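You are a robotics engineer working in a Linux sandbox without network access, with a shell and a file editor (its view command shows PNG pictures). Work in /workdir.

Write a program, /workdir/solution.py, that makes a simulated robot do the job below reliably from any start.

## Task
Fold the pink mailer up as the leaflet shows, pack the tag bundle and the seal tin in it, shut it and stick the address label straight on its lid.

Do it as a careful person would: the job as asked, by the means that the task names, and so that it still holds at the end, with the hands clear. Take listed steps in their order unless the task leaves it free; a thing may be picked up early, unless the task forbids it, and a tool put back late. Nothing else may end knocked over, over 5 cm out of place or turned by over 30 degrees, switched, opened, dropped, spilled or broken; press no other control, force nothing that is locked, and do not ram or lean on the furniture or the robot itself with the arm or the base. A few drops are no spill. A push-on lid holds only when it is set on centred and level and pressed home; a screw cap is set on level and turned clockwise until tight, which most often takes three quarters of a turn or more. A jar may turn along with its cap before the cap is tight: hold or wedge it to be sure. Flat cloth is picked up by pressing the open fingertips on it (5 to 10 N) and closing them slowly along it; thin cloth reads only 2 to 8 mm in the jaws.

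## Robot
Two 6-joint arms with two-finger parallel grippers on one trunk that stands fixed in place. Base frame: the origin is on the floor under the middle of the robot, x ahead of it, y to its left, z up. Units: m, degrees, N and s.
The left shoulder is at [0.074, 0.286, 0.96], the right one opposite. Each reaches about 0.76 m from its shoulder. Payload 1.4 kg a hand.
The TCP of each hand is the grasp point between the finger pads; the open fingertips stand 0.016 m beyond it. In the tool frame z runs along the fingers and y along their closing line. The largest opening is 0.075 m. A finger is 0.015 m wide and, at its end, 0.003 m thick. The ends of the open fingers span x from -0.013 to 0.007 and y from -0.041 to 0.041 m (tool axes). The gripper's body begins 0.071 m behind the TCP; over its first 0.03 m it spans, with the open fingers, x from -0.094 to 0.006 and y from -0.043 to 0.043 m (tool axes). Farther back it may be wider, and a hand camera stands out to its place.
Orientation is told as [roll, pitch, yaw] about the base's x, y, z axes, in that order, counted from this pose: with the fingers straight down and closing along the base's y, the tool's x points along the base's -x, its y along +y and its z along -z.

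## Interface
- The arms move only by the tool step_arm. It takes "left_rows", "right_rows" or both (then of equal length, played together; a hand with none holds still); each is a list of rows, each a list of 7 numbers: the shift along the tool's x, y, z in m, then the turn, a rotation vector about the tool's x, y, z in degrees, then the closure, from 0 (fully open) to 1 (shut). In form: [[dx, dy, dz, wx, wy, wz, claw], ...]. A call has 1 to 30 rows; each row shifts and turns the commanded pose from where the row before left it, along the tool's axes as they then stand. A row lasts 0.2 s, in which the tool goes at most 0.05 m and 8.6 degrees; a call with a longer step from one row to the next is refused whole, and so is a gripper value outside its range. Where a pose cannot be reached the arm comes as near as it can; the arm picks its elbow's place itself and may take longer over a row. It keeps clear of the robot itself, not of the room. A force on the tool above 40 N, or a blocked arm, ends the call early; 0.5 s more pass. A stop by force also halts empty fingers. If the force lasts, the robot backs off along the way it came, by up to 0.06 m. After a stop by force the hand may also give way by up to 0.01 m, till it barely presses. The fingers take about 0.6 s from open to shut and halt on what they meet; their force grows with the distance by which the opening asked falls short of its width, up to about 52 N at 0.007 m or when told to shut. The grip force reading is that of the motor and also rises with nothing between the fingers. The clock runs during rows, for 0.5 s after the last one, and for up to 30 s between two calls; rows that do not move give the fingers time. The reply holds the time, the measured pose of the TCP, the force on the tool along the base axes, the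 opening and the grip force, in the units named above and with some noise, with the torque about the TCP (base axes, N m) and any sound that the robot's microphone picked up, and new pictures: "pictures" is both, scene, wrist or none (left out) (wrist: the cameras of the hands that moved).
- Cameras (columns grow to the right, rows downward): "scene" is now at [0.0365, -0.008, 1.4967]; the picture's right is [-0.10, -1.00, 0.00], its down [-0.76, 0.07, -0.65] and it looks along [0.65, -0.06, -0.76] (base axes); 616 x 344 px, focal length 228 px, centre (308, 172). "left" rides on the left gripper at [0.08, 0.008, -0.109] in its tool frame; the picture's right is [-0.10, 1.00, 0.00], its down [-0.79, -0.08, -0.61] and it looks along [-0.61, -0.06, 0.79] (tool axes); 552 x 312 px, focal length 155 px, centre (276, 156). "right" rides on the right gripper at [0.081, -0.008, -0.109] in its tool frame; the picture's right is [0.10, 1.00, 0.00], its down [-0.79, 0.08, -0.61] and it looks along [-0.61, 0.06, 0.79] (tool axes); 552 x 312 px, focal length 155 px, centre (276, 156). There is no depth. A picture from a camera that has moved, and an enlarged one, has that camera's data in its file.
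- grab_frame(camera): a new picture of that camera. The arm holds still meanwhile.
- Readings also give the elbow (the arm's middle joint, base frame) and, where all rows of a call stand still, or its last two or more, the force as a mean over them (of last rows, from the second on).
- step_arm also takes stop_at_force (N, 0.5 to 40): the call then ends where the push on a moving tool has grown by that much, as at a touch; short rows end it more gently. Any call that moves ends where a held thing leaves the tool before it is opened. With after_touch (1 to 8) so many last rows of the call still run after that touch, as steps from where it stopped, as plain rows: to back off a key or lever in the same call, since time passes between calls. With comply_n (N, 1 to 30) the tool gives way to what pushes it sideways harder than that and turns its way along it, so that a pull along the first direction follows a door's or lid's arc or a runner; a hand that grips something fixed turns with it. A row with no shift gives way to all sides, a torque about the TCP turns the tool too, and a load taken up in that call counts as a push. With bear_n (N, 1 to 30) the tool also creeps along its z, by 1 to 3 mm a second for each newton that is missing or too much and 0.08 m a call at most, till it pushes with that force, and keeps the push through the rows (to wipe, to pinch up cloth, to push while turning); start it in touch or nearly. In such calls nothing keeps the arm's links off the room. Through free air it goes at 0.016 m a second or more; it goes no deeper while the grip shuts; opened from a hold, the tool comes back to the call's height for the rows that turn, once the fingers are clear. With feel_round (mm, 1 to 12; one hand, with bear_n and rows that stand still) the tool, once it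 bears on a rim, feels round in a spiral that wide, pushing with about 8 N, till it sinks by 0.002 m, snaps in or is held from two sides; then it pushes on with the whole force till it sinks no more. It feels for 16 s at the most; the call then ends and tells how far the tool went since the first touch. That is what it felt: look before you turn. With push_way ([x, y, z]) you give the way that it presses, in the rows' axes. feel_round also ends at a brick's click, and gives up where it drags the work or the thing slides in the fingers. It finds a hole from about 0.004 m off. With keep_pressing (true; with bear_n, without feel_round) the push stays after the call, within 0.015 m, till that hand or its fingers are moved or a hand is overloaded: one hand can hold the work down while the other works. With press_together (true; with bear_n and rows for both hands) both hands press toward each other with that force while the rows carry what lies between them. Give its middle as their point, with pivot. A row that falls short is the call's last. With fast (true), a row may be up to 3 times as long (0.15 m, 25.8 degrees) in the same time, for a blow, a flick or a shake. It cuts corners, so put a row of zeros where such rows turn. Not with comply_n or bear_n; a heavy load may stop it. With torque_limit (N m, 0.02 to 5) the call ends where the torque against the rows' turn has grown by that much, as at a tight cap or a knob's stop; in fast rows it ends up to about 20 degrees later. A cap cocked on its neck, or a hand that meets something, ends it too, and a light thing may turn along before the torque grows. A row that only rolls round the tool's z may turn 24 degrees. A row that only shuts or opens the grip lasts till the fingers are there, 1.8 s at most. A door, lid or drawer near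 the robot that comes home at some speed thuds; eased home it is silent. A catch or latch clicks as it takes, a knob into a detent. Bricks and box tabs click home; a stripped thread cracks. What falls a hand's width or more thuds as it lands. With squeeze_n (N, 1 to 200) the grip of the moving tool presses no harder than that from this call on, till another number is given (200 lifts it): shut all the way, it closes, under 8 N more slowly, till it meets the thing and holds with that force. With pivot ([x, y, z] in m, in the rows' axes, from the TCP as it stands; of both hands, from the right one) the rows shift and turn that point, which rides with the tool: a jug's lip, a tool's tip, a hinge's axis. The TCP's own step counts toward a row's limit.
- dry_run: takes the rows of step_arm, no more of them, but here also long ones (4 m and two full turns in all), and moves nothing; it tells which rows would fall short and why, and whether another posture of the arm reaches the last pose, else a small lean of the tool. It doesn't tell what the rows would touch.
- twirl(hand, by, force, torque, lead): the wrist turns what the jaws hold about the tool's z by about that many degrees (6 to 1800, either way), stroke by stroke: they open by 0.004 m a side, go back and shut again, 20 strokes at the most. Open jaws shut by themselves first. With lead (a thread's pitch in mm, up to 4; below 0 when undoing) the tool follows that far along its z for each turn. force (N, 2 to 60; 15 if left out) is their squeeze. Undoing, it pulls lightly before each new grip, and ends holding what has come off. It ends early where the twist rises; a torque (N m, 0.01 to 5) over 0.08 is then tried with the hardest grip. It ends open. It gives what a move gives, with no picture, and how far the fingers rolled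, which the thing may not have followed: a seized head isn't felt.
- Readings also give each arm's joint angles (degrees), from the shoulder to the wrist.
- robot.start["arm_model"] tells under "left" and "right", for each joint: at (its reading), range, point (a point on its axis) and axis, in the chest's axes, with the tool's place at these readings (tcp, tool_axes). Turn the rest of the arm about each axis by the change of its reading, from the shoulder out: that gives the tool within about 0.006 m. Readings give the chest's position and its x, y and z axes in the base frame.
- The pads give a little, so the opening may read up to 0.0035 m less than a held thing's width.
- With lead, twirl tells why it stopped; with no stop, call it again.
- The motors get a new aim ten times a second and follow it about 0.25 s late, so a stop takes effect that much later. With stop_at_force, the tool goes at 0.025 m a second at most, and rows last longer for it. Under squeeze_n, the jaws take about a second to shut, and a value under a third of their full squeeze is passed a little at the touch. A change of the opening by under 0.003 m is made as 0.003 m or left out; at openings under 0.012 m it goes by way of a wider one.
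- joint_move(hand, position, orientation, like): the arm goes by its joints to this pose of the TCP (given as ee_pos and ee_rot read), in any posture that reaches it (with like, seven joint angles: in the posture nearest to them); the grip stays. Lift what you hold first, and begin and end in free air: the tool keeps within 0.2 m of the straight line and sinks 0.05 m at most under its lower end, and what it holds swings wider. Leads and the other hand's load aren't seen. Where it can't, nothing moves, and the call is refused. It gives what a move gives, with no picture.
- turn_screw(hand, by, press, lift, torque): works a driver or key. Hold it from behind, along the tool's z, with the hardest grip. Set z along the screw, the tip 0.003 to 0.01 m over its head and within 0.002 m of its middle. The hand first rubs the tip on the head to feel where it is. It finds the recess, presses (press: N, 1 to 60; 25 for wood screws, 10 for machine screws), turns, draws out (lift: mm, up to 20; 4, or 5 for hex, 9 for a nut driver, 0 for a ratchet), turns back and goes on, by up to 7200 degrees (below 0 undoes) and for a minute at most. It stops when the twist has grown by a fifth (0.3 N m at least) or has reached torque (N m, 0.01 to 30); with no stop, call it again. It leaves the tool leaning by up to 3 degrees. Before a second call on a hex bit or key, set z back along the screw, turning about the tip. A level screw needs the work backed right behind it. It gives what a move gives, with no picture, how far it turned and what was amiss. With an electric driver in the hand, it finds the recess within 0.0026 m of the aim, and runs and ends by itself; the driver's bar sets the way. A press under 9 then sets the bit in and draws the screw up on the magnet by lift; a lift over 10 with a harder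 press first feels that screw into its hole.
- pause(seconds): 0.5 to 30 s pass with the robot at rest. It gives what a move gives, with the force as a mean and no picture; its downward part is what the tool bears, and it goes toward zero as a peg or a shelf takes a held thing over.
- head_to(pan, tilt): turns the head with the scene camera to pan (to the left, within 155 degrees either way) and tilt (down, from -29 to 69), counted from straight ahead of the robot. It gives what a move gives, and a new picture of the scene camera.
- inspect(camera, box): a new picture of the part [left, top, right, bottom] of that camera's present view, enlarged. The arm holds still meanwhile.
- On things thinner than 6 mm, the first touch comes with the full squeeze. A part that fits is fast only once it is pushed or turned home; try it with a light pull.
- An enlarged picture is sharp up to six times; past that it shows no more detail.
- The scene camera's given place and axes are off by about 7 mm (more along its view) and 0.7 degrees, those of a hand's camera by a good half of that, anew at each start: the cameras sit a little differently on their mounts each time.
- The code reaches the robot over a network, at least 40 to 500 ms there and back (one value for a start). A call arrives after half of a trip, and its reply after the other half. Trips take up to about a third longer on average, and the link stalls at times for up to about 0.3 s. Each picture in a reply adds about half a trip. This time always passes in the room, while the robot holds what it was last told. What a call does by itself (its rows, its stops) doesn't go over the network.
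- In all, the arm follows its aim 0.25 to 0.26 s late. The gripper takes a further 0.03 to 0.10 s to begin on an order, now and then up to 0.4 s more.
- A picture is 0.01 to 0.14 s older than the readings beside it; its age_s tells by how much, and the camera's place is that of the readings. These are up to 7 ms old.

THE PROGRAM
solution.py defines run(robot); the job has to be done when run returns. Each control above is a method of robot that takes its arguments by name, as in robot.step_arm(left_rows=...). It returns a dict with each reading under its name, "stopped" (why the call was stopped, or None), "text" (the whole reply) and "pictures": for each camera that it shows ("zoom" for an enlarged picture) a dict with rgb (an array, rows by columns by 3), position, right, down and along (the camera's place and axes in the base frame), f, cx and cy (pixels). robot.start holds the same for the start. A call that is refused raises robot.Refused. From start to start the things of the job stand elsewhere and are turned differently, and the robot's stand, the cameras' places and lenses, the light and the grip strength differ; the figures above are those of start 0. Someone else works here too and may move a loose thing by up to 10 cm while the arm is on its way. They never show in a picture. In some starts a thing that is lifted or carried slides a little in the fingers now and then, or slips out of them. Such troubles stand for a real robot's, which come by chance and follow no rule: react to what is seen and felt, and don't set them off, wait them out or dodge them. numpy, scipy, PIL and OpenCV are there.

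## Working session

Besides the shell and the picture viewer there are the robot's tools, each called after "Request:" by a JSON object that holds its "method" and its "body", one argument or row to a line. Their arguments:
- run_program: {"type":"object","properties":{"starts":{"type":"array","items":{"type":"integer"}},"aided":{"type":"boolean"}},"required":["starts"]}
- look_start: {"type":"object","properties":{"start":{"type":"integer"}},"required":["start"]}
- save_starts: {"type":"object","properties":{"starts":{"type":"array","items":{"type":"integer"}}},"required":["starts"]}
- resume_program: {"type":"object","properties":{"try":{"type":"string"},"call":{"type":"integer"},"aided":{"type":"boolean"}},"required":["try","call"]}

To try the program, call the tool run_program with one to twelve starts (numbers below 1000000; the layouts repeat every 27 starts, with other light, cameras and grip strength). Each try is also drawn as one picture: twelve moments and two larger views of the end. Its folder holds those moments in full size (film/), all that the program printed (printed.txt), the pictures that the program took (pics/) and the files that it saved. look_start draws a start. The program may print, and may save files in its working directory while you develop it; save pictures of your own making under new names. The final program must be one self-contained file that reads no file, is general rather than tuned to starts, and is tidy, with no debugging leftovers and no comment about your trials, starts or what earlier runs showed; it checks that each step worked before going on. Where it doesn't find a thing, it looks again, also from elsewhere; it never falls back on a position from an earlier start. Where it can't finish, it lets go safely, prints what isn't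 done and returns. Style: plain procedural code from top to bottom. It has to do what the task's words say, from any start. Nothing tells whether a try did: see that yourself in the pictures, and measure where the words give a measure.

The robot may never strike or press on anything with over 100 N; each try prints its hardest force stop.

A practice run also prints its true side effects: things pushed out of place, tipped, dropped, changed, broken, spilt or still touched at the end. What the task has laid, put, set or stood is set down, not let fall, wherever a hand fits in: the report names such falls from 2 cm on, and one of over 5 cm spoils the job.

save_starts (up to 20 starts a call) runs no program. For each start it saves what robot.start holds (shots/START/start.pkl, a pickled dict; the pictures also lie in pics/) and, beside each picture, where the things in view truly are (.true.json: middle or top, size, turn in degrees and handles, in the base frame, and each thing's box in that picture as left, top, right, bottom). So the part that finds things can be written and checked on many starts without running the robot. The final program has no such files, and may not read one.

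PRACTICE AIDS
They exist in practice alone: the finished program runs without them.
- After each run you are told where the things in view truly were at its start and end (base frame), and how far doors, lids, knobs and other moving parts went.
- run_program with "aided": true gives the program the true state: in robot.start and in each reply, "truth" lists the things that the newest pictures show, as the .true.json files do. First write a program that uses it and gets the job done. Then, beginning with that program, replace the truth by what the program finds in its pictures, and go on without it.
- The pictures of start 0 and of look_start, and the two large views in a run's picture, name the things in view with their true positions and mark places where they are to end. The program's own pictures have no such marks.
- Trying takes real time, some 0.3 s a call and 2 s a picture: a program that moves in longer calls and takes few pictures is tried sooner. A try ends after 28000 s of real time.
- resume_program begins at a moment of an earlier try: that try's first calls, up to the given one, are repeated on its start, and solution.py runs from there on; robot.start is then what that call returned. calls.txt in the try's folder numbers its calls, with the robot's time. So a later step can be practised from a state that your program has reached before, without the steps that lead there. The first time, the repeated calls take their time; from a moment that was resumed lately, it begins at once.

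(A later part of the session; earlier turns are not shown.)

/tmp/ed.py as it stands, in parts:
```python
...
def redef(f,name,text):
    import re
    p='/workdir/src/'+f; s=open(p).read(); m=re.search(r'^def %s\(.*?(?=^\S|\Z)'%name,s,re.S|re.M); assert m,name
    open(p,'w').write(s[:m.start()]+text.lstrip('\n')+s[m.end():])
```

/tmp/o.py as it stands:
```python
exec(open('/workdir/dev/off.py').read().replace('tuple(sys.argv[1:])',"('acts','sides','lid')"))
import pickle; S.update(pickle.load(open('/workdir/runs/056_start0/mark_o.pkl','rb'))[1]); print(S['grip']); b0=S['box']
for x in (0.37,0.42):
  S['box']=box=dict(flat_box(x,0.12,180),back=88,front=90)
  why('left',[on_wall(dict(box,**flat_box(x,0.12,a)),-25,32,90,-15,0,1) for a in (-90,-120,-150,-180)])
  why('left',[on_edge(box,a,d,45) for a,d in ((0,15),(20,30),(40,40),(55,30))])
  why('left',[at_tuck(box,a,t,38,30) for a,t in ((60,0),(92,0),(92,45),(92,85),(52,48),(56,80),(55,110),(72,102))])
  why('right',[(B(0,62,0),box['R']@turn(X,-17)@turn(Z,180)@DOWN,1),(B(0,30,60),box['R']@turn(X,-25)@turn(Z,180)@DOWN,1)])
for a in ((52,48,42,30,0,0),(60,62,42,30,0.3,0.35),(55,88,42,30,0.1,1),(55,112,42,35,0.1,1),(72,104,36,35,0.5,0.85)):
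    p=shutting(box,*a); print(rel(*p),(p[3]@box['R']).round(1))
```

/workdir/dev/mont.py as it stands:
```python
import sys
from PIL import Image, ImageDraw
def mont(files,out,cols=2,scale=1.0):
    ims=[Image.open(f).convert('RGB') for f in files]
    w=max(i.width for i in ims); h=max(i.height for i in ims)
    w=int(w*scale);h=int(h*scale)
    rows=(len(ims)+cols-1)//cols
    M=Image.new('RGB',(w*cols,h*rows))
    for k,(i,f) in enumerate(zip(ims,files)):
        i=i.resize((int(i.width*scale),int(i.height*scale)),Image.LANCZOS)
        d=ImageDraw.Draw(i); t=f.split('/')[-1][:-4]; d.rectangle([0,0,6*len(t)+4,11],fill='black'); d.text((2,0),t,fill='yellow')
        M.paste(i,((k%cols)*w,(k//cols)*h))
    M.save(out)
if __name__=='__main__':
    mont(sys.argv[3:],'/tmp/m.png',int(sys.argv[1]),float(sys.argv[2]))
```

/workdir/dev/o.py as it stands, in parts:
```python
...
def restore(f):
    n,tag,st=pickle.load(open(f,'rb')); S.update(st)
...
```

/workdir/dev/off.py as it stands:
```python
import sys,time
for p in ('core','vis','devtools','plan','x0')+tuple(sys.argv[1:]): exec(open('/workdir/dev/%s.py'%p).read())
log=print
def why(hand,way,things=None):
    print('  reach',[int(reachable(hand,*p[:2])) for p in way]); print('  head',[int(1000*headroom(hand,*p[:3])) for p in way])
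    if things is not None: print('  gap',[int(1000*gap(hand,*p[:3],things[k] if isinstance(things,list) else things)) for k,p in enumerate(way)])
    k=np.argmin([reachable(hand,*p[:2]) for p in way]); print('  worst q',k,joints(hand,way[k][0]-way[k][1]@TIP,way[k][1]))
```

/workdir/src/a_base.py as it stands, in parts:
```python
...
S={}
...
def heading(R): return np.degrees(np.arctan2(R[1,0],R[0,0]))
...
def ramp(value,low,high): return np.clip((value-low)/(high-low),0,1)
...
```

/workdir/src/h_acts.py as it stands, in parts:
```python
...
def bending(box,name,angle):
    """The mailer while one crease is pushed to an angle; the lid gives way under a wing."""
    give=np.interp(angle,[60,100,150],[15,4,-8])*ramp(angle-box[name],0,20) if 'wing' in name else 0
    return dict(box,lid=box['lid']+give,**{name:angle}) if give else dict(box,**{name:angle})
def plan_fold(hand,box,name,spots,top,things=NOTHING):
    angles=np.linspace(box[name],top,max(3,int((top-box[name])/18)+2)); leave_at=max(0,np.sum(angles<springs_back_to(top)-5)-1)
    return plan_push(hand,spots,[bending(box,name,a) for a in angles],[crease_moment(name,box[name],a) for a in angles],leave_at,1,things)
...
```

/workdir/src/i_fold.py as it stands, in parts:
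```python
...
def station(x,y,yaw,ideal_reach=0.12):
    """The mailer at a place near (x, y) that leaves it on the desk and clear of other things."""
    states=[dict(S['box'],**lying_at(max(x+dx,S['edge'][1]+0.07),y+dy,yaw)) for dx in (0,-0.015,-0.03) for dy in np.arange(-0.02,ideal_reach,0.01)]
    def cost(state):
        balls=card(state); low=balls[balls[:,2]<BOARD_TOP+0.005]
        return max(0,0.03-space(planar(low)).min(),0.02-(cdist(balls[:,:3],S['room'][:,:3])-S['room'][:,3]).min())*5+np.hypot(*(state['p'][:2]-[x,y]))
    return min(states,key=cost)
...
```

```bash
cd /workdir; cat dev/s.sh dev/v.sh; dev/s.sh 088; ls runs/088_start9 | head -50; cat dev/b.py
```

```text
#!/bin/bash
# usage: s.sh RUNGLOB... : short summary of each run
for g in "$@"; do for d in /workdir/runs/$g*/; do echo "=== $(basename $d) $(grep -c '' $d/calls.txt) calls"; python3 - $d <<'P'
import sys,re
L=open(sys.argv[1]+'log.txt').read().split('\n'); out=[]; tag=None; n=0
for l in L:
    m=re.match(r'\[(\d+)\] (.*)',l)
    if not m: continue
    t=m[2].strip()
    if t.startswith('####'): out.append(' %s@%s:'%(t.split()[1],m[1]))
    elif t.startswith('=='): out.append('n' if 'slide' in t or 'toward' in t else '*')
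    elif re.match('SNAG|STOP|FINISHED|FAILED|HALT|askew|LABEL end|stopped: stopped.*(force|blocked)',t): out.append(' <%s %s>'%(m[1],t[:70]))
    elif t.startswith('poor'): out.append('p')
    elif t.startswith('!!'): out.append('!')
    elif ' cost ' in t and float(t.split()[-1])>12: out.append('{%s}'%t.replace('the ','').replace(' cost',''))
print(re.sub('!+','!',''.join(out))); print(L[-3] if 'FAILED' in '\n'.join(L[-14:]) else '')
P
done; done
#!/bin/bash
# usage: v.sh [cols scale pattern]
d=${D:-$(ls -dt /workdir/runs/*/ | head -1)}; echo $d; [ -z "$Q" ] && cat $d/log.txt | cut -c1-${C:-230}; tail -5 $d/printed.txt
rm -f /tmp/m.png; python3 /workdir/dev/mont.py ${1:-3} ${2:-0.8} $(ls $d/v*${3}*.jpg)
=== 088_start1 289 calls
 ready@0:nnn back@182:*nn half@241:*{bend back wall over 12.1}! <248 stopped: stopped in row 2 (left hand): the force on the tool passed it> <248 STOP []> <248 SNAG the arms were stopped: stopped in row 2 (left hand): the force on>*{bend back wall over 17.5}! <267 STOP ["right hand out of reach, approached as far as the arm can: row > <267 SNAG the arms were stopped: out of reach>! <274 STOP ["right hand out of reach, approached as far as the arm can: row >! <275 STOP ["right hand out of reach, approached as far as the arm can: row >! <276 STOP ["right hand out of reach, approached as far as the arm can: row > front@277:* <284 SNAG the mailer did not stay tipped>p*{tip mailer 56.1} <286 SNAG found no room to tip the mailer>*{tip mailer 57.1} <287 SNAG found no room to tip the mailer>*{tip mailer 56.7} <288 SNAG found no room to tip the mailer> <289 FAILED        ^^^^^^^^^^^^^^^^^^^^^^^^^^^^^^^^^^^^^>
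RuntimeError: could not raise the front wall
=== 088_start10 138 calls
 ready@0: back@76:*nn half@134:*{bend back wall over 35.7} <134 SNAG found no room to bend the back wall over>*{bend back wall over 34.9} <135 SNAG found no room to bend the back wall over>*{bend back wall over 32.4} <136 SNAG found no room to bend the back wall over>*{bend back wall over 30.6} <137 SNAG found no room to bend the back wall over> <138 FAILED         ^^^^^^^^^^^^^^^^^^^^^^^^^^^^^^^^^^^^^>
RuntimeError: could not raise the back wall
=== 088_start2 506 calls
 ready@0: back@75:*nn half@134:*! front@150:* over@168:***** bright@239:* bleft@257:* fright@277:* fleft@296:* sleft@315:*{hold mailer 16.2}*{hold mailer 16.3}*{hold mailer 16.4}*{hold mailer 18.0} <506 FAILED         ^^^^^^^^^^^^^^^^^^^^^^^^^^^^^^^^^^^^^>
RuntimeError: could not close the left side
=== 088_start3 470 calls
 ready@0: back@75:*n <80 stopped: stopped in row 2 (left hand): the force on the tool passed it> <80 STOP []> <80 SNAG the arms were stopped: stopped in row 2 (left hand): the force on>nn half@144:*! front@160:* over@178:* bright@193:* bleft@211:* fright@230:** fleft@258:* sleft@277:*{hold mailer 18.8}*{hold mailer 18.2}*{hold mailer 18.3}*{hold mailer 19.0}p <470 FAILED         ^^^^^^^^^^^^^^^^^^^^^^^^^^^^^^^^^^^^^>
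RuntimeError: could not close the left side
=== 088_start4 137 calls
 ready@0: back@76:*nnp half@133:*{bend back wall over 34.2} <133 SNAG found no room to bend the back wall over>*{bend back wall over 28.4} <134 SNAG found no room to bend the back wall over>*{bend back wall over 27.7} <135 SNAG found no room to bend the back wall over>*{bend back wall over 27.9} <136 SNAG found no room to bend the back wall over> <137 FAILED         ^^^^^^^^^^^^^^^^^^^^^^^^^^^^^^^^^^^^^>
RuntimeError: could not raise the back wall
=== 088_start5 329 calls
 ready@0:n back@158:*n half@202:*{bend back wall over 13.7} front@218:* over@235:******* <329 FAILED      ^^^^^^^^^^^^^^^^^^^^^^^^^^^^^^^^^^^^^>
RuntimeError: could not stand the back wall up
=== 088_start6 221 calls
 ready@0:nnn back@181:* half@217:*{bend back wall over 43.5} <217 SNAG found no room to bend the back wall over>*{bend back wall over 42.9} <218 SNAG found no room to bend the back wall over>*{bend back wall over 43.0} <219 SNAG found no room to bend the back wall over>*{bend back wall over 43.1} <220 SNAG found no room to bend the back wall over> <221 FAILED         ^^^^^^^^^^^^^^^^^^^^^^^^^^^^^^^^^^^^^>
RuntimeError: could not raise the back wall
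=== 088_start7 266 calls
 ready@0:n back@158:*n half@204:*{bend back wall over 18.8}!*{bend back wall over 16.2}*{bend back wall over 14.2}*{bend back wall over 21.1}! <266 FAILED         ^^^^^^^^^^^^^^^^^^^^^^^^^^^^^^^^^^^^^>
RuntimeError: could not raise the back wall
=== 088_start8 274 calls
 ready@0: back@76:*nn half@134:*{bend back wall over 22.8}!* front@166:* over@183:******* <274 FAILED      ^^^^^^^^^^^^^^^^^^^^^^^^^^^^^^^^^^^^^>
RuntimeError: could not stand the back wall up
=== 088_start9 647 calls
 ready@0: back@75:*nnnnn half@167:*! front@182:* over@199:* bright@216:* bleft@234:* fright@254:* fleft@272:* sleft@291:*{hold mailer 16.6} sright@342:*{hold mailer 12.4} tag@387:* sea@438:* wleft@470:* wright@488:* turn@506:* lid@517:*p curl@539:*pp label@587:*pp press@631:p <646 askew 1.6726310209920427> <647 LABEL end [17. -1. 57.] yaw -3.0 tilt 2 [0.806, 0.81]> <647 FINISHED real=2093>

calls.txt
film
film.png
log.txt
look070.pkl
look075.pkl
look087.pkl
look100.pkl
look112.pkl
look124.pkl
look136.pkl
look151.pkl
look167.pkl
look182.pkl
look188.pkl
look199.pkl
look216.pkl
look234.pkl
look254.pkl
look272.pkl
look291.pkl
look307.pkl
look342.pkl
look358.pkl
look387.pkl
look426.pkl
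look437.pkl
look459.pkl
look469.pkl
look488.pkl
look506.pkl
look517.pkl
look539.pkl
look556.pkl
look587.pkl
look611.pkl
look630.pkl
look645.pkl
mark_back.pkl
mark_bleft.pkl
mark_bright.pkl
mark_curl.pkl
mark_fleft.pkl
mark_fright.pkl
mark_front.pkl
mark_half.pkl
mark_label.pkl
mark_lid.pkl
mark_over.pkl
mark_press.pkl
import sys,base64,pickle,glob,zlib,numpy as np
src=''.join(open(p).read() for p in sorted(glob.glob('/workdir/src/*.py')))+open('/workdir/dev/hooks.py').read()
for a in sys.argv[1:]:
    if a.endswith('.pkl'):
        n,tag,st=pickle.load(open(a,'rb')); print('resume at call',n); st['head']={k:st['head'][k] for k in ('p','R','f','centre')}
        st['packed']=set(st['packed']); st.setdefault('goods',{})
        for h in ('left','right'): st[h].pop('lens',0); st[h].setdefault('load',None)
        src+='BLOB=%r\n'%base64.b64encode(zlib.compress(pickle.dumps((n,tag,st))))
    elif a.endswith('.py'): src+=open(a).read()
    else: k,v=a.split('='); src+='DEV[%r]=%r\n'%(k,int(v) if v.isdigit() else v)
open('/workdir/solution.py','w').write(src); compile(src,'solution.py','exec')
```

```bash
cd /workdir; cat dev/hooks.py; cat dev/o.py
```

```text
import pickle,base64,time,os,traceback,sys
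from PIL import Image
np.set_printoptions(precision=3,suppress=True,linewidth=190)
DEV=dict(n=0,pic=0,skip=None,stop=None,truth=[],t=time.time())
def log(*a):
    with open('log.txt','a') as f: print('[%d]'%DEV['n'],*a,file=f)
def log_if(c,*a):
    if c: log(*a)
class Counted:
    def __init__(s,robot): s._r=robot; s.start=robot.start; s.Refused=robot.Refused
    def __getattr__(s,name):
        def call(**kw):
            r=getattr(s._r,name)(**kw); DEV['n']+=1
            if isinstance(r,dict):
                if 'truth' in r and r.get('pictures'): DEV['truth']=r['truth']
                for l in r['text'].split('\n'):
                    if 'heard' in l: log('  SOUND',l)
                open('raw.txt','a').write('[%d] %s %s\n'%(DEV['n'],name,[l[:150] for l in r['text'].split('\n') if not re.match('(left|right|chest|head|t:)',l)]))
                if r.get('stopped'): log('  stopped:',r['stopped'][:90])
            return r
        return call
SHORT={n:''.join(w[0] for w in n.split()).upper() if ' ' in n else n for n in CREASES}; SHORT.update({'left wing':'LG','right wing':'RG'})
TN={'front':'front wall','back':'back wall','lid':'lid','tuck':'tuck flap'}
for w in HANDS: TN.update({w+' front ear':w+' front ear',w+' back ear':w+' back ear',w+' wall':w+' outer wall',w+' rim':w+' wall top',w+' lining':w+' inner wall',w+' wing':w+' lid wing'})
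def true_parts():
    T={t['name'].replace('pink mailer ',''):t for t in DEV['truth']}; m=T.get('pink mailer')
    if m and 'back wall' not in T and m['tilt']<3:
        kids=[n for n in ('left back ear','right back ear') if n in T]
        if kids:
            b=dict(lying_at(*m['centre'][:2],m['yaw']),**dict.fromkeys(CREASES,0)); b.update({n:T[n]['now'] for n in kids})
            def off(a): return sum((spot(dict(b,back=a),n,(109.4 if 'right' in n else -109.4),85.3)[2]-T[n]['centre'][2])**2+((spot(dict(b,back=a),n,(109.4 if 'right' in n else -109.4),85.3)-T[n]['centre'])@b['R'][:,1])**2 for n in kids)
            T['back wall']=dict(now=min(range(0,180),key=off)+0.01)
    return T
def true_text(box=None):
    T=true_parts(); s=''
    if 'pink mailer' in T: m=T['pink mailer']; s+='T(%d %d %d %d t%d) '%(*[round(1000*v) for v in m['centre']],m['yaw'],m['tilt'])
    for n in CREASES:
        t=T[TN[n]]['now'] if TN[n] in T else None; e=box[n] if box else None
        if (n in S['locked'] and box) or max(abs(t or 0),abs(e or 0))<3: continue
        s+=' %s %s'%(SHORT[n],'?' if t is None else '%.0f'%t)+('' if e is None or (t is not None and abs(e-t)<3.5) else '/%.0f'%e)
    return s
def save(im,tag):
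    DEV['pic']+=1; Image.fromarray(np.ascontiguousarray(im)).save('v%03d_%03d_%s.jpg'%(DEV['n'],DEV['pic'],tag),quality=88)
def light(cam): return {k:cam[k] for k in ('p','R','f','centre','rgb','robot') if k in cam}
def log_picture(cam,tag,box=None):
    im=np.array(cam['rgb'])
    if box:
        for u in visible_borders(box,cam)[1][::2]: cv2.circle(im,tuple(np.round(u).astype(int)),1,(0,255,0),-1)
    save(im,tag)
    if tag!='look': log('   ',tag,true_text())
def log_look(cam,guesses,ranges,tilt,quality):
    b=S['box']; log('  look (%d %d %d t%d) %.2f'%(*(b['p'][:2]*1000).round(),round(heading(b['R'])),round(tilt_of(b)),quality['share']),true_text(b)); log_picture(cam,'look',b)
    pickle.dump(dict(cam=light(cam),guesses=guesses,ranges=ranges,tilt=tilt,locked=set(S['locked']),truth=DEV['truth'],box=b),open('look%03d.pkl'%DEV['n'],'wb'))
def log_peek(tag='peek'):
    if DEV.get('peek',1): log_picture(snapshot(S['box']['p']+0.05*Z,0.15),tag)
def log_lag(hand,tag): log('    %s %s lag'%(tag,hand),(lag(hand)@S['box']['R']*1000).round().astype(int),'push %.1f'%np.linalg.norm(S[hand]['push']))
def log_survey(cam):
    T=true_parts(); L=S['label']; t=T.get('address label'); log('survey label',L['p'][:2],round(heading(L['R'])),'%.2f'%L['score'],t and (t['centre'][:2],t['yaw']),'edge',S['edge'][0][1].round(3),S['edge'][1].round(3))
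    if S['left']['flaws'] is not USUAL_FLAWS:
        im=np.array(cam['rgb']); z=snapshot(placed(L,np.array([0,-0.08,-0.04])),0.16); pickle.dump(dict(cam=light(cam),zoom=light(z),truth=DEV['truth'],box=S['box'],label=L),open('survey.pkl','wb'))
        for u in project(cam,S['room'][:,:3]): cv2.circle(im,tuple(np.round(u).astype(int)),1,(255,0,0),-1)
        cv2.line(im,*[tuple(project(cam,S['edge'][0]*S['edge'][1]+np.cross(Z,S['edge'][0])*y+Z*DESK).astype(int)) for y in (-0.3,0.4)],(0,255,255)); save(im,'room')
def log_sight(name,cam,thing):
    t=true_parts().get(name); log('  sight',name,(thing['p']*1000).round(),round(heading(thing['R'])),'%.2f'%thing['score'],t and ((np.array(t['centre'])*1000).round(),t['yaw'],t['tilt']))
    im=np.array(cam['rgb'])
    for u in project(cam,goods_balls(name,thing)[:,:3]-0.012*Z) if name in GOODS else project(cam,placed(thing,block((-30,0,30),(-42.5,0,42.5),[0]))): cv2.circle(im,tuple(np.round(np.clip(u,-999,9999)).astype(int)),1,(255,0,0),-1)
    save(im,'sight'); pickle.dump(dict(cam=light(cam),name=name,thing=thing,truth=DEV['truth'],label=S['label'],box=S['box']),open('sight%03d.pkl'%DEV['n'],'wb'))
def log_label(tag):
    cam=snapshot(S['box']['p']+0.06*Z,0.11); save(cam['rgb'],tag); T=true_parts(); t,m=T.get('address label'),T.get('pink mailer')
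    if t and m: log('  LABEL',tag,((np.array(t['centre'])-m['centre'])@turn(Z,m['yaw'])*1000).round(),'yaw',wrapped(t['yaw']-m['yaw'],180),'tilt',t['tilt'],t.get('foot_top_z'))
def log_flaws(views,before,flaws,count):
    log('flaws',count,flaws['left'][10:13]*1000,flaws['right'][10:13]*1000); pickle.dump(dict(views=[dict(v,cam=light(v['cam'])) for v in views],box=before),open('views.pkl','wb'))
def step(tag,action,*a,**k):
    if DEV['skip']:
        if DEV['skip']!=tag: return
        DEV['skip']=None
    st={k:v for k,v in S.items() if k not in('robot','reply')}; st['reply']={k:v for k,v in S['reply'].items() if k not in ('pictures','truth')}
    pickle.dump((DEV['n'],tag,st),open('mark_%s.pkl'%tag,'wb')); log('#### %s  t=%.0f real=%.0f'%(tag,S['reply'].get('t',0),time.time()-DEV['t']))
    if DEV['stop']==tag: raise KeyboardInterrupt
    action(*a,**k)
def run(robot):
    robot=Counted(robot)
    if 'BLOB' in globals():
        import zlib
        DEV['n'],DEV['skip'],st=pickle.loads(zlib.decompress(base64.b64decode(BLOB))); S.update(st,robot=robot); S['head']['rgb']=np.zeros((344,616,3),'u1')
    else: begin(robot)
    try: globals().get('experiment',dev_job)(); log('FINISHED real=%.0f'%(time.time()-DEV['t']))
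    except KeyboardInterrupt: log('HALT')
    except Exception: log('FAILED',traceback.format_exc()[-(90 if 'could not' in traceback.format_exc()[-90:] else 700):])
def dev_job():
    for f in ('fold_up','pack_up','shut_up','label_up'):
        if f in globals(): globals()[f]()
_insist=insist
def insist(what,done,action,*a,**k):
    if DEV.get('once',1) and 'slide' not in what and 'turn' not in what and 'place' not in what: k['tries']=DEV.get('once',1)
    _insist(what,done,action,*a,**k)
import sys,time,pickle,glob,json,os
from PIL import Image
for p in sorted(glob.glob('/workdir/src/*.py')): exec(compile(open(p).read(),p,'exec'))
np.set_printoptions(precision=3,suppress=True,linewidth=190)
log=print
def mark(*a): pass
def draw(box,cam,k=1):
    im=cv2.resize(np.ascontiguousarray(cam['rgb']),None,fx=k,fy=k,interpolation=cv2.INTER_CUBIC)
    for u in visible_borders(box,cam)[1]: cv2.circle(im,tuple(np.round((u+0.5)*k-0.5).astype(int)),1,(0,255,0),-1)
    return im
def sheet(ims,cols,path='/tmp/m.png',scale=1):
    ims=list(ims); ims+=[ims[0]*0]*(-len(ims)%cols); im=np.vstack([np.hstack(ims[k:k+cols]) for k in range(0,len(ims),cols)]); Image.fromarray(cv2.resize(im,None,fx=scale,fy=scale,interpolation=cv2.INTER_AREA)).save(path)
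def why(hand,way,things=None):
    print('  reach',[int(reachable(hand,*p[:2])) for p in way]); print('  head',[int(1000*headroom(hand,*p[:3])) for p in way])
    if things is not None: print('  gap',[int(1000*gap(hand,*p[:3],things[k] if isinstance(things,list) else things)) for k,p in enumerate(way)])
    k=np.argmin([reachable(hand,*p[:2]) for p in way]); print('  worst q',k,joints(hand,way[k][0]-way[k][1]@TIP,way[k][1]))
def log_if(*a): pass
def restore(f):
    n,tag,st=pickle.load(open(f,'rb')); S.update(st)
def rel(p,R,*_): return '(%d,%d,%d l%d,%d x%d,%d,%d)'%(*((p-S['box']['p'])@S['box']['R']*1000),*(-R[:,2]@S['box']['R']*10)[:2].round(),*(R[:,0]@S['box']['R']*10).round())
def pic(f):
    j=json.load(open(f[:-4]+'.json')); j['rgb']=np.array(Image.open(f).convert('RGB')); return camera(j)
```

```bash
cd /workdir; D=runs/088_start9; cut -c1-150 $D/log.txt | grep -v '^  \+[~^F]\|sight\|held thing' | awk -F'[][]' '$2>=75 && $2<=390' | grep -v 'nudge\|slide the'; ls $D/v1[5-9]* $D/v2[01]*
```

```text
[75]   look (463 90 -60 t0) 1.00 T(466 95 751 -59 t0) 
[75] #### back  t=120 real=148
[75] == lift the lid
[75] push the mailer cost 3.8
[87]   look (407 68 -40 t0) 0.91 T(411 72 751 -40 t0) 
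[87] push the mailer cost 5.3
[100]   look (336 98 -44 t0) 0.90 T(338 102 751 -43 t0) 
[100] push the mailer cost 3.3
[112]   look (285 102 -67 t0) 0.93 T(286 106 751 -67 t0) 
[112] push the mailer cost 0.9
[124]   look (310 102 -85 t0) 0.94 T(312 105 751 -84 t0) 
[124] push the mailer cost 0.5
[136]   look (310 141 -92 t0) 0.89 T(311 144 751 -91 t0) 
[136] pinch the wing cost 2.2
[136] tilt the blank cost 0.1
[141] tilted [-2.125  1.107 -0.438 23.824]
[141]     seesaw T(304 145 779 -91 t23)  front -4
[141]     seesaw right lag [-2  1  3] push 1.5
[141] pinch the wing cost 2.2
[145] grip left left wing [-0.098  0.182  0.   ] opening 0.0012
[146]     peek T(304 145 778 -91 t22)  front -6 LG 25
[151]   look (385 133 -79 t-4) 0.80 T(386 138 758 -78 t4)  back 6/18 lid 8/0 LBE 0/9 LW -0/9 LG 24/27
[151] hold the blank cost 0.0
[156]     hold right lag [ 3 -2 -4] push 15.0
[159]     peek T(385 140 752 -77 t0)  back 67 lid 6 LG 25
[167]   look (385 134 -79 t0) 0.83 T(387 139 751 -78 t0)  back 31 LG 11/28
[167] #### half  t=328 real=430
[167] == raise the back wall
[167] hold the mailer cost 2.4
[167] bend the back wall over cost 12.0
[171]     hold right lag [1 1 0] push 15.0
[172] !! reach left [0.544 0.237 0.765] 13.513709222876003 -0.003961072023809242
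[176]     bend left lag [-3  7  5] push 1.5
[177]     peek T(387 139 751 -78 t0)  back 109 lid 4 LG 11
[182]   look (386 134 -79 t0) 0.91 T(387 139 751 -78 t0)  back 56 LG 11
[182] #### front  t=378 real=497
[182] == raise the front wall
[182] tip the mailer cost 0.1
[188]   look (407 139 -79 t52) 0.94 T(410 144 795 -78 t52)  back ?/53 LG 11
[188] pinch the front wall cost 0.4
[192] opening 0.0012
[193]     peek T(393 143 795 -78 t51)  front 36 back 52
[195]     peek T(397 146 757 -80 t6)  front 82 back 51
[199]   look (411 145 -79 t0) 0.87 T(411 150 751 -79 t0)  front 45 back 53 LG 11/26
[199] #### over  t=429 real=558
[199] == stand the back wall up
[199] hold the mailer cost 7.1
[199] bend the back wall over cost 2.5
[205]     hold right lag [-2  1  3] push 15.0
[210]     bend left lag [-1 -1  1] push 3.6
[211]     peek T(411 149 751 -79 t0)  back 146 RBE -10 LBE -10 LG 11
[216]   look (410 144 -79 t0) 0.90 T(411 149 751 -79 t0)  front 45 back 85 LG 11
[216] #### bright  t=484 real=632
[216] == fold the right back ear
[216] prop the back wall cost 5.2
[216] fold the right back ear cost 0.6
[221]     hold left lag [3 0 2] push 14.0
[227]     bend right lag [ 2 -5 -6] push 1.5
[228]     peek T(411 149 751 -79 t0)  front 45 back 73 RBE 137
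[234]   look (410 145 -79 t0) 0.87 T(411 149 751 -79 t0)  front 45 back 74 RBE ?/80 LG 11
[234] #### bleft  t=538 real=695
[234] == fold the left back ear
[234] prop the back wall cost 5.5
[234] fold the left back ear cost 0.4
[240]     hold right lag [2 0 0] push 14.0
[246]     bend left lag [-4 -3 -4] push 1.5
[247]     peek T(411 149 751 -79 t0)  front 45 back 73 RBE 80 LBE 140 LG 11
[254]   look (410 145 -79 t0) 0.85 T(411 149 751 -79 t0)  front 45 back 74/78 RBE ?/80 LBE 82 LG 11
[254] #### fright  t=592 real=756
[254] == fold the right front ear
[254] hold the front wall cost 4.5
[254] fold the right front ear cost 0.1
[258] grip left front [-0.04  -0.088  0.   ] opening 0.0016
[264]     bend right lag [ 4  0 -2] push 1.5
[265]     peek T(411 147 751 -78 t0)  front 81 back 73 RFE 130 RBE 80 LBE 82
[272]   look (426 144 -80 t0) 0.88 T(427 149 751 -80 t0)  front 46 back 75 RFE ?/78 RBE ?/79 LBE 82 LG 11
[272] #### fleft  t=646 real=846
[272] == fold the left front ear
[272] hold the front wall cost 1.4
[272] fold the left front ear cost 0.1
[277] grip right front [ 0.025 -0.088  0.   ] opening 0.0012
[282]     bend left lag [-3  5  0] push 1.5
[283]     peek T(426 152 752 -79 t0)  front 80 back 73 RFE 76 RBE 80 LFE 138 LBE 82
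[291]   look (438 152 -79 t0) 0.84 T(441 156 751 -78 t0)  front 46 back 74/78 RFE ?/75 RBE ?/79 LFE 81 LBE 82 LG 11/15
[291] #### sleft  t=700 real=932
[291] == close the left side
[291] close the left side cost 0.0
[291] hold the mailer cost 16.6
[295] grip right front [ 0.03  -0.088  0.   ] opening 0.0016
[297]     peek T(396 159 775 -90 t25)  front 64 back 73 RFE 76 RBE 79 LFE 80 LBE 82
[307]   look (392 144 -92 t0) 0.87 T(395 148 751 -91 t0)  front 89 back 74 RFE 76 RBE 79 LFE 85 LBE 82 LW 39/43 LG ?/14
[307] push the back wall upright cost 1.0
[312]     peek T(395 149 751 -91 t0)  front 89 back 92 lid 8 RFE 76 RBE 79 LFE 85 LBE 88 LG 11
[322]     peek T(395 149 751 -91 t0)  front 89 back 83 RFE 76 RBE 79 LFE 90 LBE 90 LW 90 LR 70 LL 51 LG 11
[324]     peek T(395 149 751 -91 t0)  front 89 back 84 RFE 76 RBE 79 LFE 90 LBE 89 LW 90 LR 91 LL 41 LG 11
[327]     peek T(396 150 751 -91 t0)  front 89 back 86 RFE 76 RBE 79 LFE 90 LBE 90 LW 90 LR 102 LL 55 LG 10
[332]   SOUND heard: click, click
[333] heard heard: click, click
[334]     peek T(397 151 751 -91 t0)  front 89 back 87 RFE 76 RBE 79 LFE 90 LBE 90 LW 90 LR 89 LL 91 LG 10
[342]   look (390 150 -91 t0) 0.81 T(392 155 751 -90 t0)  RFE ?/78 RBE ?/86 LG 9
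[342] #### sright  t=806 real=1155
[342] == close the right side
[342] close the right side cost 1.2
[342] hold the mailer cost 12.4
[346] grip left base [-0.083 -0.015  0.032] opening 0.0059
[348]     peek T(385 173 870 -89 t2)  front 89 back 87 RFE 76 RBE 79 LFE 90 LBE 90 LW 90 LR 88 LL 92 LG 9
[358]   look (387 171 -89 t0) 0.75 T(389 177 751 -89 t0)  RFE 82/92 RBE 83/91 RW ?/43 LG 9/38
[367]     peek T(389 177 751 -89 t0)  front 86 back 87 RFE 90 RBE 90 RW 90 RR 104 RL 20 LFE 90 LBE 90 LW 90 LR 88 LL 92
[369]     peek T(389 177 751 -89 t0)  front 86 back 87 RFE 90 RBE 90 RW 90 RR 104 RL 22 LFE 90 LBE 90 LW 90 LR 88 LL 92
[372]     peek T(390 176 751 -89 t0)  front 86 back 87 RFE 90 RBE 90 RW 90 RR 103 RL 55 LFE 90 LBE 90 LW 90 LR 88 LL 92
[377]   SOUND heard: click, click
[378] heard heard: click, click
[379]     peek T(390 176 751 -89 t0)  front 88 back 89 RFE 90 RBE 90 RW 90 RR 88 RL 92 LFE 90 LBE 90 LW 90 LR 88 LL 92
[387]   look (388 172 -89 t0) 0.80 T(391 177 751 -88 t0)  LG 9
[387] #### tag  t=901 real=1335
[388] == pack the tag bundle
runs/088_start9/v151_011_look.jpg
runs/088_start9/v159_012_peek.jpg
runs/088_start9/v167_013_look.jpg
runs/088_start9/v177_014_peek.jpg
runs/088_start9/v182_015_look.jpg
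runs/088_start9/v188_016_look.jpg
runs/088_start9/v193_017_peek.jpg
runs/088_start9/v195_018_peek.jpg
runs/088_start9/v199_019_look.jpg
runs/088_start9/v211_020_peek.jpg
runs/088_start9/v216_021_look.jpg
```

```bash
cd /workdir; D=runs/088_start9; python3 dev/mont.py 3 0.8 $D/v146* $D/v159* $D/v167* $D/v177* $D/v182* $D/v193* $D/v199* $D/v211* $D/v216*; for s in 1 2 3 4 5 6 7 8 10; do echo "--- $s"; grep -A3 'hold the blank' runs/088_start$s/log.txt | cut -c1-120; grep -B1 '#### half' runs/088_start$s/log.txt | head -1| cut -c1-120; done
```

```text
--- 1
[227] hold the blank cost 0.0
[230]     hold right lag [ 0 -1  1] push 15.0
[233]     peek T(365 166 752 -79 t1)  back 67 lid 5 LG 32
[241]   look (369 164 -80 t0) 0.79 T(366 165 751 -80 t0)  back 30 LG 16/27
[241]   look (369 164 -80 t0) 0.79 T(366 165 751 -80 t0)  back 30 LG 16/27
--- 2
[118] hold the blank cost 0.0
[123]     hold right lag [-2 -3 -2] push 15.0
[126]     peek T(388 114 752 -79 t0)  back 68 lid 5 LG 24
[134]   look (380 115 -79 t0) 0.86 T(389 113 751 -80 t0)  back 32 LG 11/26
[134]   look (380 115 -79 t0) 0.86 T(389 113 751 -80 t0)  back 32 LG 11/26
--- 3
[128] hold the blank cost 0.0
[133]     hold right lag [ 2 -2 -3] push 15.0
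[136]     peek T(368 145 753 -78 t1)  back 69 lid 4 LG 25
[144]   look (382 138 -79 t0) 0.86 T(370 144 751 -79 t0)  back 34 LG 12/25
[144]   look (382 138 -79 t0) 0.86 T(370 144 751 -79 t0)  back 34 LG 12/25
--- 4
[119] hold the blank cost 0.1
[122]     hold right lag [ 0 -1 -4] push 15.0
[125]     peek T(406 209 752 -80 t1)  back 58 lid 6 LG 33
[133]   look (410 206 -80 t0) 0.69 T(407 209 751 -80 t0)  back 26 LG 16/28
[133]   look (410 206 -80 t0) 0.69 T(407 209 751 -80 t0)  back 26 LG 16/28
--- 5
[188] hold the blank cost 0.0
[191]     hold right lag [1 2 3] push 15.0
[194]     peek T(407 136 751 -78 t0)  back 63 LG 26
[202]   look (408 130 -80 t0) 0.82 T(408 136 751 -79 t0)  back 30 LG 12
[202]   look (408 130 -80 t0) 0.82 T(408 136 751 -79 t0)  back 30 LG 12
--- 6
[200] hold the blank cost 0.1
[206]     hold right lag [-1  1 -2] push 15.0
[208]     peek T(396 240 752 -78 t1)  back 45 lid 7 LG 32
[217]   look (417 227 -81 t0) 0.78 T(397 240 751 -79 t0)  back 19/26 lid 0/-9 LG 17/0
[217]   look (417 227 -81 t0) 0.78 T(397 240 751 -79 t0)  back 19/26 lid 0/-9 LG 17/0
--- 7
[188] hold the blank cost 0.0
[193]     hold right lag [ 0 -1 -2] push 15.0
[196]     peek T(368 189 752 -81 t1)  back 67 lid 5 LG 33
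[204]   look (367 196 -81 t0) 0.82 T(369 188 751 -82 t0)  back 30 LG 16/27
[204]   look (367 196 -81 t0) 0.82 T(369 188 751 -82 t0)  back 30 LG 16/27
--- 8
[118] hold the blank cost 0.0
[123]     hold right lag [-3 -1 -5] push 15.0
[126]     peek T(373 190 751 -81 t0)  back 57 lid 7 LG 33
[134]   look (372 196 -80 t0) 0.77 T(373 191 751 -81 t0)  back 26 LG 17/27
[134]   look (372 196 -80 t0) 0.77 T(373 191 751 -81 t0)  back 26 LG 17/27
--- 10
[121] hold the blank cost 0.0
[124]     hold right lag [ 0  0 -1] push 15.0
[126]     peek T(378 172 751 -80 t0)  back 46 lid 8 LG 34
[134]   look (372 173 -79 t0) 0.85 T(378 172 751 -80 t0)  back 20/27 lid 0/-9 LG 17/27
[134]   look (372 173 -79 t0) 0.85 T(378 172 751 -80 t0)  back 20/27 lid 0/-9 LG 17/27
```

View /tmp/m.png

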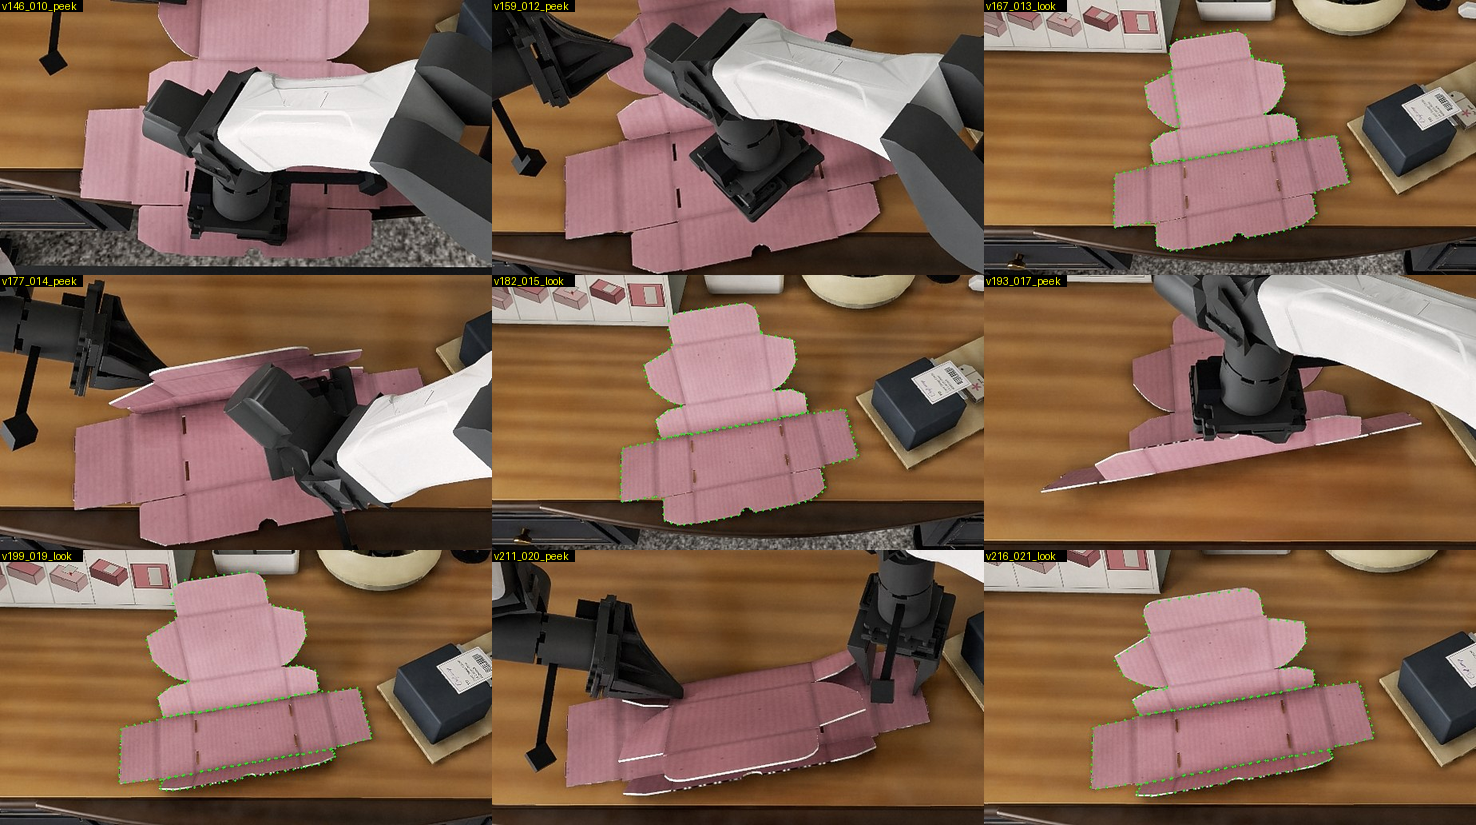

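```bash
cd /workdir; for s in 2 3 5 7 8; do echo "--- $s"; awk '/#### half/{p=1} /#### bright/{p=0} p' runs/088_start$s/log.txt | grep -v '^  \+[~^F]\|cost\|held thing' | cut -c1-120 | head -24; done; grep '^\[80\]\|^\[79\]' runs/088_start3/raw.txt | cut -c1-600;  grep '^\[248\]' runs/088_start1/raw.txt | cut -c1-600
```

```text
--- 2
[134] #### half  t=251 real=354
[134] == raise the back wall
[139]     hold right lag [4 6 2] push 15.0
[140] !! reach left [0.538 0.216 0.769] 12.005430075852516 -0.000852845613086961
[144]     bend left lag [0 4 3] push 1.5
[145]     peek T(387 114 751 -78 t0)  back 106 lid 4 LG 11
[146] !! reach right [0.336 0.043 0.788] 52.15145006300351 -0.002196105607546968
[150]   look (378 115 -78 t0) 0.87 T(387 114 751 -78 t0)  back 53/57 LG 11/0
[150] #### front  t=301 real=414
[150] == raise the front wall
[156]   look (400 120 -78 t50) 0.90 T(409 118 794 -78 t50)  back ?/49 LG 11/7
[160] opening 0.0013
[161]     peek T(389 115 789 -78 t43)  front 47 back 48
[164]     peek T(399 127 753 -81 t2)  front 86 back 48
[168]   look (405 132 -79 t0) 0.90 T(413 130 751 -80 t0)  front 48 back 50 LG 11/27
[168] #### over  t=350 real=475
[168] == stand the back wall up
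[173]     hold right lag [0 4 6] push 15.0
[178]     bend left lag [ 5  5 15] push 3.6
[179]     peek T(380 115 751 -67 t0)  back 74 LG 11
[185]   look (371 115 -66 t0) 0.66 T(380 115 751 -67 t0)  front ?/47 back 54 LG 11/0
[185] == stand the back wall up
[185] == move the mailer into place
[189] grip left front [-0.025 -0.088  0.   ] opening 0.0013
--- 3
[144] #### half  t=311 real=394
[144] == raise the back wall
[149]     hold right lag [-2 -2  4] push 15.0
[150] !! reach left [0.541 0.239 0.77 ] 13.381055476659526 0.0010163705771517595
[154]     bend left lag [-1  0  2] push 1.5
[155]     peek T(370 144 751 -79 t0)  back 106 lid 4 LG 12
[160]   look (382 138 -79 t0) 0.86 T(370 145 751 -79 t0)  back 54/58 LG 12/0
[160] #### front  t=364 real=470
[160] == raise the front wall
[166]   look (402 143 -80 t50) 0.94 T(391 149 794 -79 t50)  back ?/51 LG 12
[170] opening 0.0011
[171]     peek T(374 145 788 -79 t42)  front 48 back 48
[174]     peek T(381 145 753 -79 t2)  front 88 back 48
[178]   look (409 143 -79 t0) 0.83 T(396 149 751 -78 t0)  front 49 back 48/52 LG 12/26
[178] #### over  t=416 real=540
[178] == stand the back wall up
[182]     hold right lag [-2  2  4] push 15.0
[187]     bend left lag [0 3 4] push 3.6
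[188]     peek T(383 145 751 -74 t0)  back 141 RBE -4 LBE -4 LG 12
[193]   look (396 139 -75 t0) 0.83 T(383 145 751 -74 t0)  front 49 back 78/82 LG 12
--- 5
[202] #### half  t=344 real=443
[202] == raise the back wall
[206]     hold right lag [1 2 3] push 15.0
[211]     bend left lag [1 3 7] push 1.5
[212]     peek T(408 136 751 -79 t1)  back 107 lid 4 LG 12
[218]   look (409 130 -79 t0) 0.86 T(408 136 751 -79 t0)  back 56 LG 12/0
[218] #### front  t=395 real=508
[218] == raise the front wall
[224]   look (429 134 -79 t50) 0.92 T(430 141 794 -79 t50)  back ?/51 LG 12/8
[228] opening 0.0012
[229]     peek T(411 139 787 -78 t40)  front 49 back 48
[231]     peek T(410 138 755 -79 t4)  front 86 back 48
[235]   look (427 135 -78 t0) 0.79 T(426 142 751 -77 t0)  front 47 back 49 tuck ?/7 LG 12
[235] #### over  t=442 real=568
[235] == stand the back wall up
[240]     hold right lag [-2  5  6] push 15.0
[245]     bend left lag [ 4  9 19] push 3.6
[246]     peek T(388 127 751 -65 t0)  back 70 LBE 4 LG 12
[251]   look (388 121 -66 t0) 0.83 T(388 127 751 -65 t0)  front ?/46 back 54/60 LG 12/16
[251] == stand the back wall up
[251] == move the mailer into place
[255] grip left front [-0.025 -0.088  0.   ] opening 0.0012
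[261]   look (421 145 -87 t0) 0.83 T(420 153 751 -86 t0)  front 47 back 52/57 tuck ?/7 LG 12
[266]     hold right lag [-2  5  6] push 15.0
--- 7
[204] #### half  t=335 real=431
[204] == raise the back wall
[209]     hold right lag [-2 -1  5] push 15.0
[212] !! reach left [0.531 0.295 0.756] 22.026682644273365 0.0016586493243992972
[214]     bend left lag [-1  7  0] push 1.5
[215]     peek T(356 188 751 -79 t0)  back 28 LG 16
[220]   look (354 196 -77 t0) 0.88 T(356 188 751 -79 t0)  back 22/31 lid -2/-12 LG 11/0
[220] == raise the back wall
[223]     hold right lag [-2  1  4] push 15.0
[228]     bend left lag [0 5 4] push 3.6
[229]     peek T(333 185 768 -72 t7)  back 62 LG 15
[234]   look (335 192 -73 t0) 0.88 T(336 185 751 -74 t0)  back 29 LG 16/0
[234] == raise the back wall
[239]     hold right lag [ 0 -2  5] push 15.0
[244]     bend left lag [0 6 0] push 1.5
[245]     peek T(336 185 751 -74 t0)  back 30 LG 16
[250]   look (335 192 -73 t0) 0.89 T(336 185 751 -75 t0)  back 22/31 lid -2/-12 LG 12/0
[250] == raise the back wall
[255]     hold right lag [-2  3  4] push 15.0
[258] !! reach left [0.424 0.292 0.743] 22.720539552103702 0.001239002289730385
[260]     bend left lag [1 6 3] push 3.6
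[261]     peek T(320 178 779 -69 t12)  back 54 RR 5 RL 5 LBE 6 LG 12
[266]   look (320 188 -69 t0) 0.88 T(321 181 751 -70 t0)  back 30 tuck 0/-9 LG 16/0
[266] FAILED         ^^^^^^^^^^^^^^^^^^^^^^^^^^^^^^^^^^^^^
--- 8
[134] #### half  t=217 real=328
[134] == raise the back wall
[139]     hold right lag [-2  0  4] push 15.0
[139] !! reach left [0.518 0.337 0.77 ] 11.732644872494713 0.000519065560255827
[140] !! reach left [0.533 0.296 0.758] 12.000813369190936 -0.011127791469357606
[142] !! reach left [0.528 0.295 0.767] 12.002737730372786 -0.0016584363367414534
[144]     bend left lag [ 2  9 13] push 1.5
[145]     peek T(328 181 782 -68 t15)  back 65 RFE 4 RW 6 RR 4 RL 4 LG 18
[150]   look (323 188 -67 t0) 0.85 T(326 184 751 -68 t0)  back 31 LG 18/0
[150] == raise the back wall
[155]     hold right lag [-1  1  3] push 15.0
[160]     bend left lag [-2  4  7] push 1.5
[161]     peek T(307 175 782 -62 t13)  back 103 RR 6 RL 6 LG 18
[166]   look (309 183 -63 t0) 0.89 T(311 179 751 -64 t0)  back 47 LG 18/0
[166] #### front  t=312 real=463
[166] == raise the front wall
[172]   look (326 191 -63 t47) 0.84 T(328 187 792 -64 t48)  back 48 LG 18/13
[176] opening 0.0014
[177]     peek T(311 179 783 -65 t35)  front 54 back 45
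[179]     peek T(376 193 752 -82 t1)  front 89 back 46
[183]   look (392 202 -79 t0) 0.89 T(392 195 751 -80 t0)  front 49 back 46/51 LG 18/29
[183] #### over  t=357 real=527
[183] == stand the back wall up
[188]     hold right lag [-4  1  4] push 15.0
[79] step_arm []
[80] step_arm ['stops so far: 1, the hardest at 40 N', 'stopped in row 2 (left hand): the force on the tool passed its limit at 40 N (the readings are from after the stop); the commanded pose is now the mea']
[248] step_arm ['stops so far: 1, the hardest at 40 N', 'stopped in row 2 (left hand): the force on the tool passed its limit at 40 N (the readings are from after the stop); the commanded pose is now the mea']
```

```bash
cd /workdir; cat > /tmp/e.py <<'E'
exec(open('/workdir/dev/ed.py').read())
redef('h_acts','bending','''def bending(box,name,angle):
    """The mailer while one crease is pushed to an angle; the lid gives way when it passes the push on."""
    give=np.interp(angle,[60,100,150],[15,4,-8]) if 'wing' in name else 5*(name=='back')
    return dict(box,lid=box['lid']+give*ramp(angle-box[name],0,20),**{name:angle}) if give else dict(box,**{name:angle})
''')
E
cat dev/ed.py; python3 /tmp/e.py; cat > /tmp/t.py <<'E'
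exec(open('/workdir/dev/o.py').read())
log=lambda *a:None
for tag,top in (('half',108),('over',157)):
  for s in range(1,11):
    f='runs/088_start%d/mark_%s.pkl'%(s,tag)
    if not os.path.exists(f): continue
    restore(f); box=S['box']; box['left wing']=0; box['lid']=0
    if tag=='over': box.update(station(0.395,0.14,-86))
    out=[]
    for sp in [('lid',-68,215),('tuck',-60,235),('tuck',-40,250),('lid',-68,195),('lid',-68,175),('lid',-45,200)]:
        try: out.append('%.1f'%plan_fold('left',box,'back',[sp],top)[0])
        except RuntimeError: out.append('--')
    print(tag,s,box['p'][:2],round(heading(box['R'])),round(box['back']),out)
E
time python3 /tmp/t.py
```

```text
def sub(f,a,b):
    p='/workdir/src/'+f; s=open(p).read(); assert s.count(a)==1,(f,a[:50],s.count(a)); open(p,'w').write(s.replace(a,b))
def redef(f,name,text):
    import re
    p='/workdir/src/'+f; s=open(p).read(); m=re.search(r'^def %s\(.*?(?=^\S|\Z)'%name,s,re.S|re.M); assert m,name
    open(p,'w').write(s[:m.start()]+text.lstrip('\n')+s[m.end():])
half 1 [0.369 0.164] -80 33 ['1.6', '0.9', '3.0', '6.3', '9.5', '10.9']
half 2 [0.38  0.115] -79 33 ['1.4', '0.9', '3.8', '4.8', '7.5', '9.2']
half 3 [0.382 0.138] -79 35 ['1.4', '0.9', '3.6', '5.1', '7.9', '9.6']
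half 4 [0.41  0.206] -80 28 ['6.9', '1.9', '6.7', '25.3', '34.2', '32.1']
half 5 [0.408 0.13 ] -80 31 ['1.8', '1.1', '3.5', '7.6', '10.8', '12.8']
half 6 [0.417 0.227] -81 26 ['10.1', '2.3', '7.9', '30.2', '36.9', '41.9']
half 7 [0.367 0.196] -81 29 ['3.2', '1.1', '5.3', '11.7', '17.8', '15.9']
half 8 [0.372 0.196] -80 28 ['9.1', '2.3', '12.0', '20.5', '23.9', '34.3']
half 9 [0.385 0.134] -79 32 ['1.5', '0.9', '2.7', '5.8', '9.3', '10.3']
half 10 [0.372 0.173] -79 27 ['18.9', '6.5', '25.8', '31.8', '39.9', '46.3']
over 2 [0.395 0.14 ] -86 52 ['1.1', '0.8', '2.5', '3.2', '4.5', '5.6']
over 3 [0.395 0.14 ] -86 52 ['1.1', '0.8', '2.5', '3.3', '4.6', '5.8']
over 5 [0.409 0.14 ] -86 51 ['1.1', '0.8', '2.1', '3.7', '4.9', '6.0']
over 8 [0.395 0.2  ] -86 51 ['1.9', '1.3', '7.2', '7.5', '9.5', '14.3']
over 9 [0.395 0.14 ] -86 55 ['0.9', '0.8', '1.9', '2.8', '3.6', '4.2']Traceback (most recent call last):
  File "/tmp/e.py", line 2, in <module>
    redef('h_acts','bending','''def bending(box,name,angle):
    ~~~~~^^^^^^^^^^^^^^^^^^^^^^^^^^^^^^^^^^^^^^^^^^^^^^^^^^^
        """The mailer while one crease is pushed to an angle; the lid gives way when it passes the push on."""
        ^^^^^^^^^^^^^^^^^^^^^^^^^^^^^^^^^^^^^^^^^^^^^^^^^^^^^^^^^^^^^^^^^^^^^^^^^^^^^^^^^^^^^^^^^^^^^^^^^^^^^^
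        give=np.interp(angle,[60,100,150],[15,4,-8]) if 'wing' in name else 5*(name=='back')
        ^^^^^^^^^^^^^^^^^^^^^^^^^^^^^^^^^^^^^^^^^^^^^^^^^^^^^^^^^^^^^^^^^^^^^^^^^^^^^^^^^^^^
        return dict(box,lid=box['lid']+give*ramp(angle-box[name],0,20),**{name:angle}) if give else dict(box,**{name:angle})
        ^^^^^^^^^^^^^^^^^^^^^^^^^^^^^^^^^^^^^^^^^^^^^^^^^^^^^^^^^^^^^^^^^^^^^^^^^^^^^^^^^^^^^^^^^^^^^^^^^^^^^^^^^^^^^^^^^^^^
    ''')
    ^^^^
  File "<string>", line 5, in redef
FileNotFoundError: [Errno 2] No such file or directory: '/workdir/src/h_acts'

real	1m1.585s
user	0m50.869s
sys	0m10.480s
```

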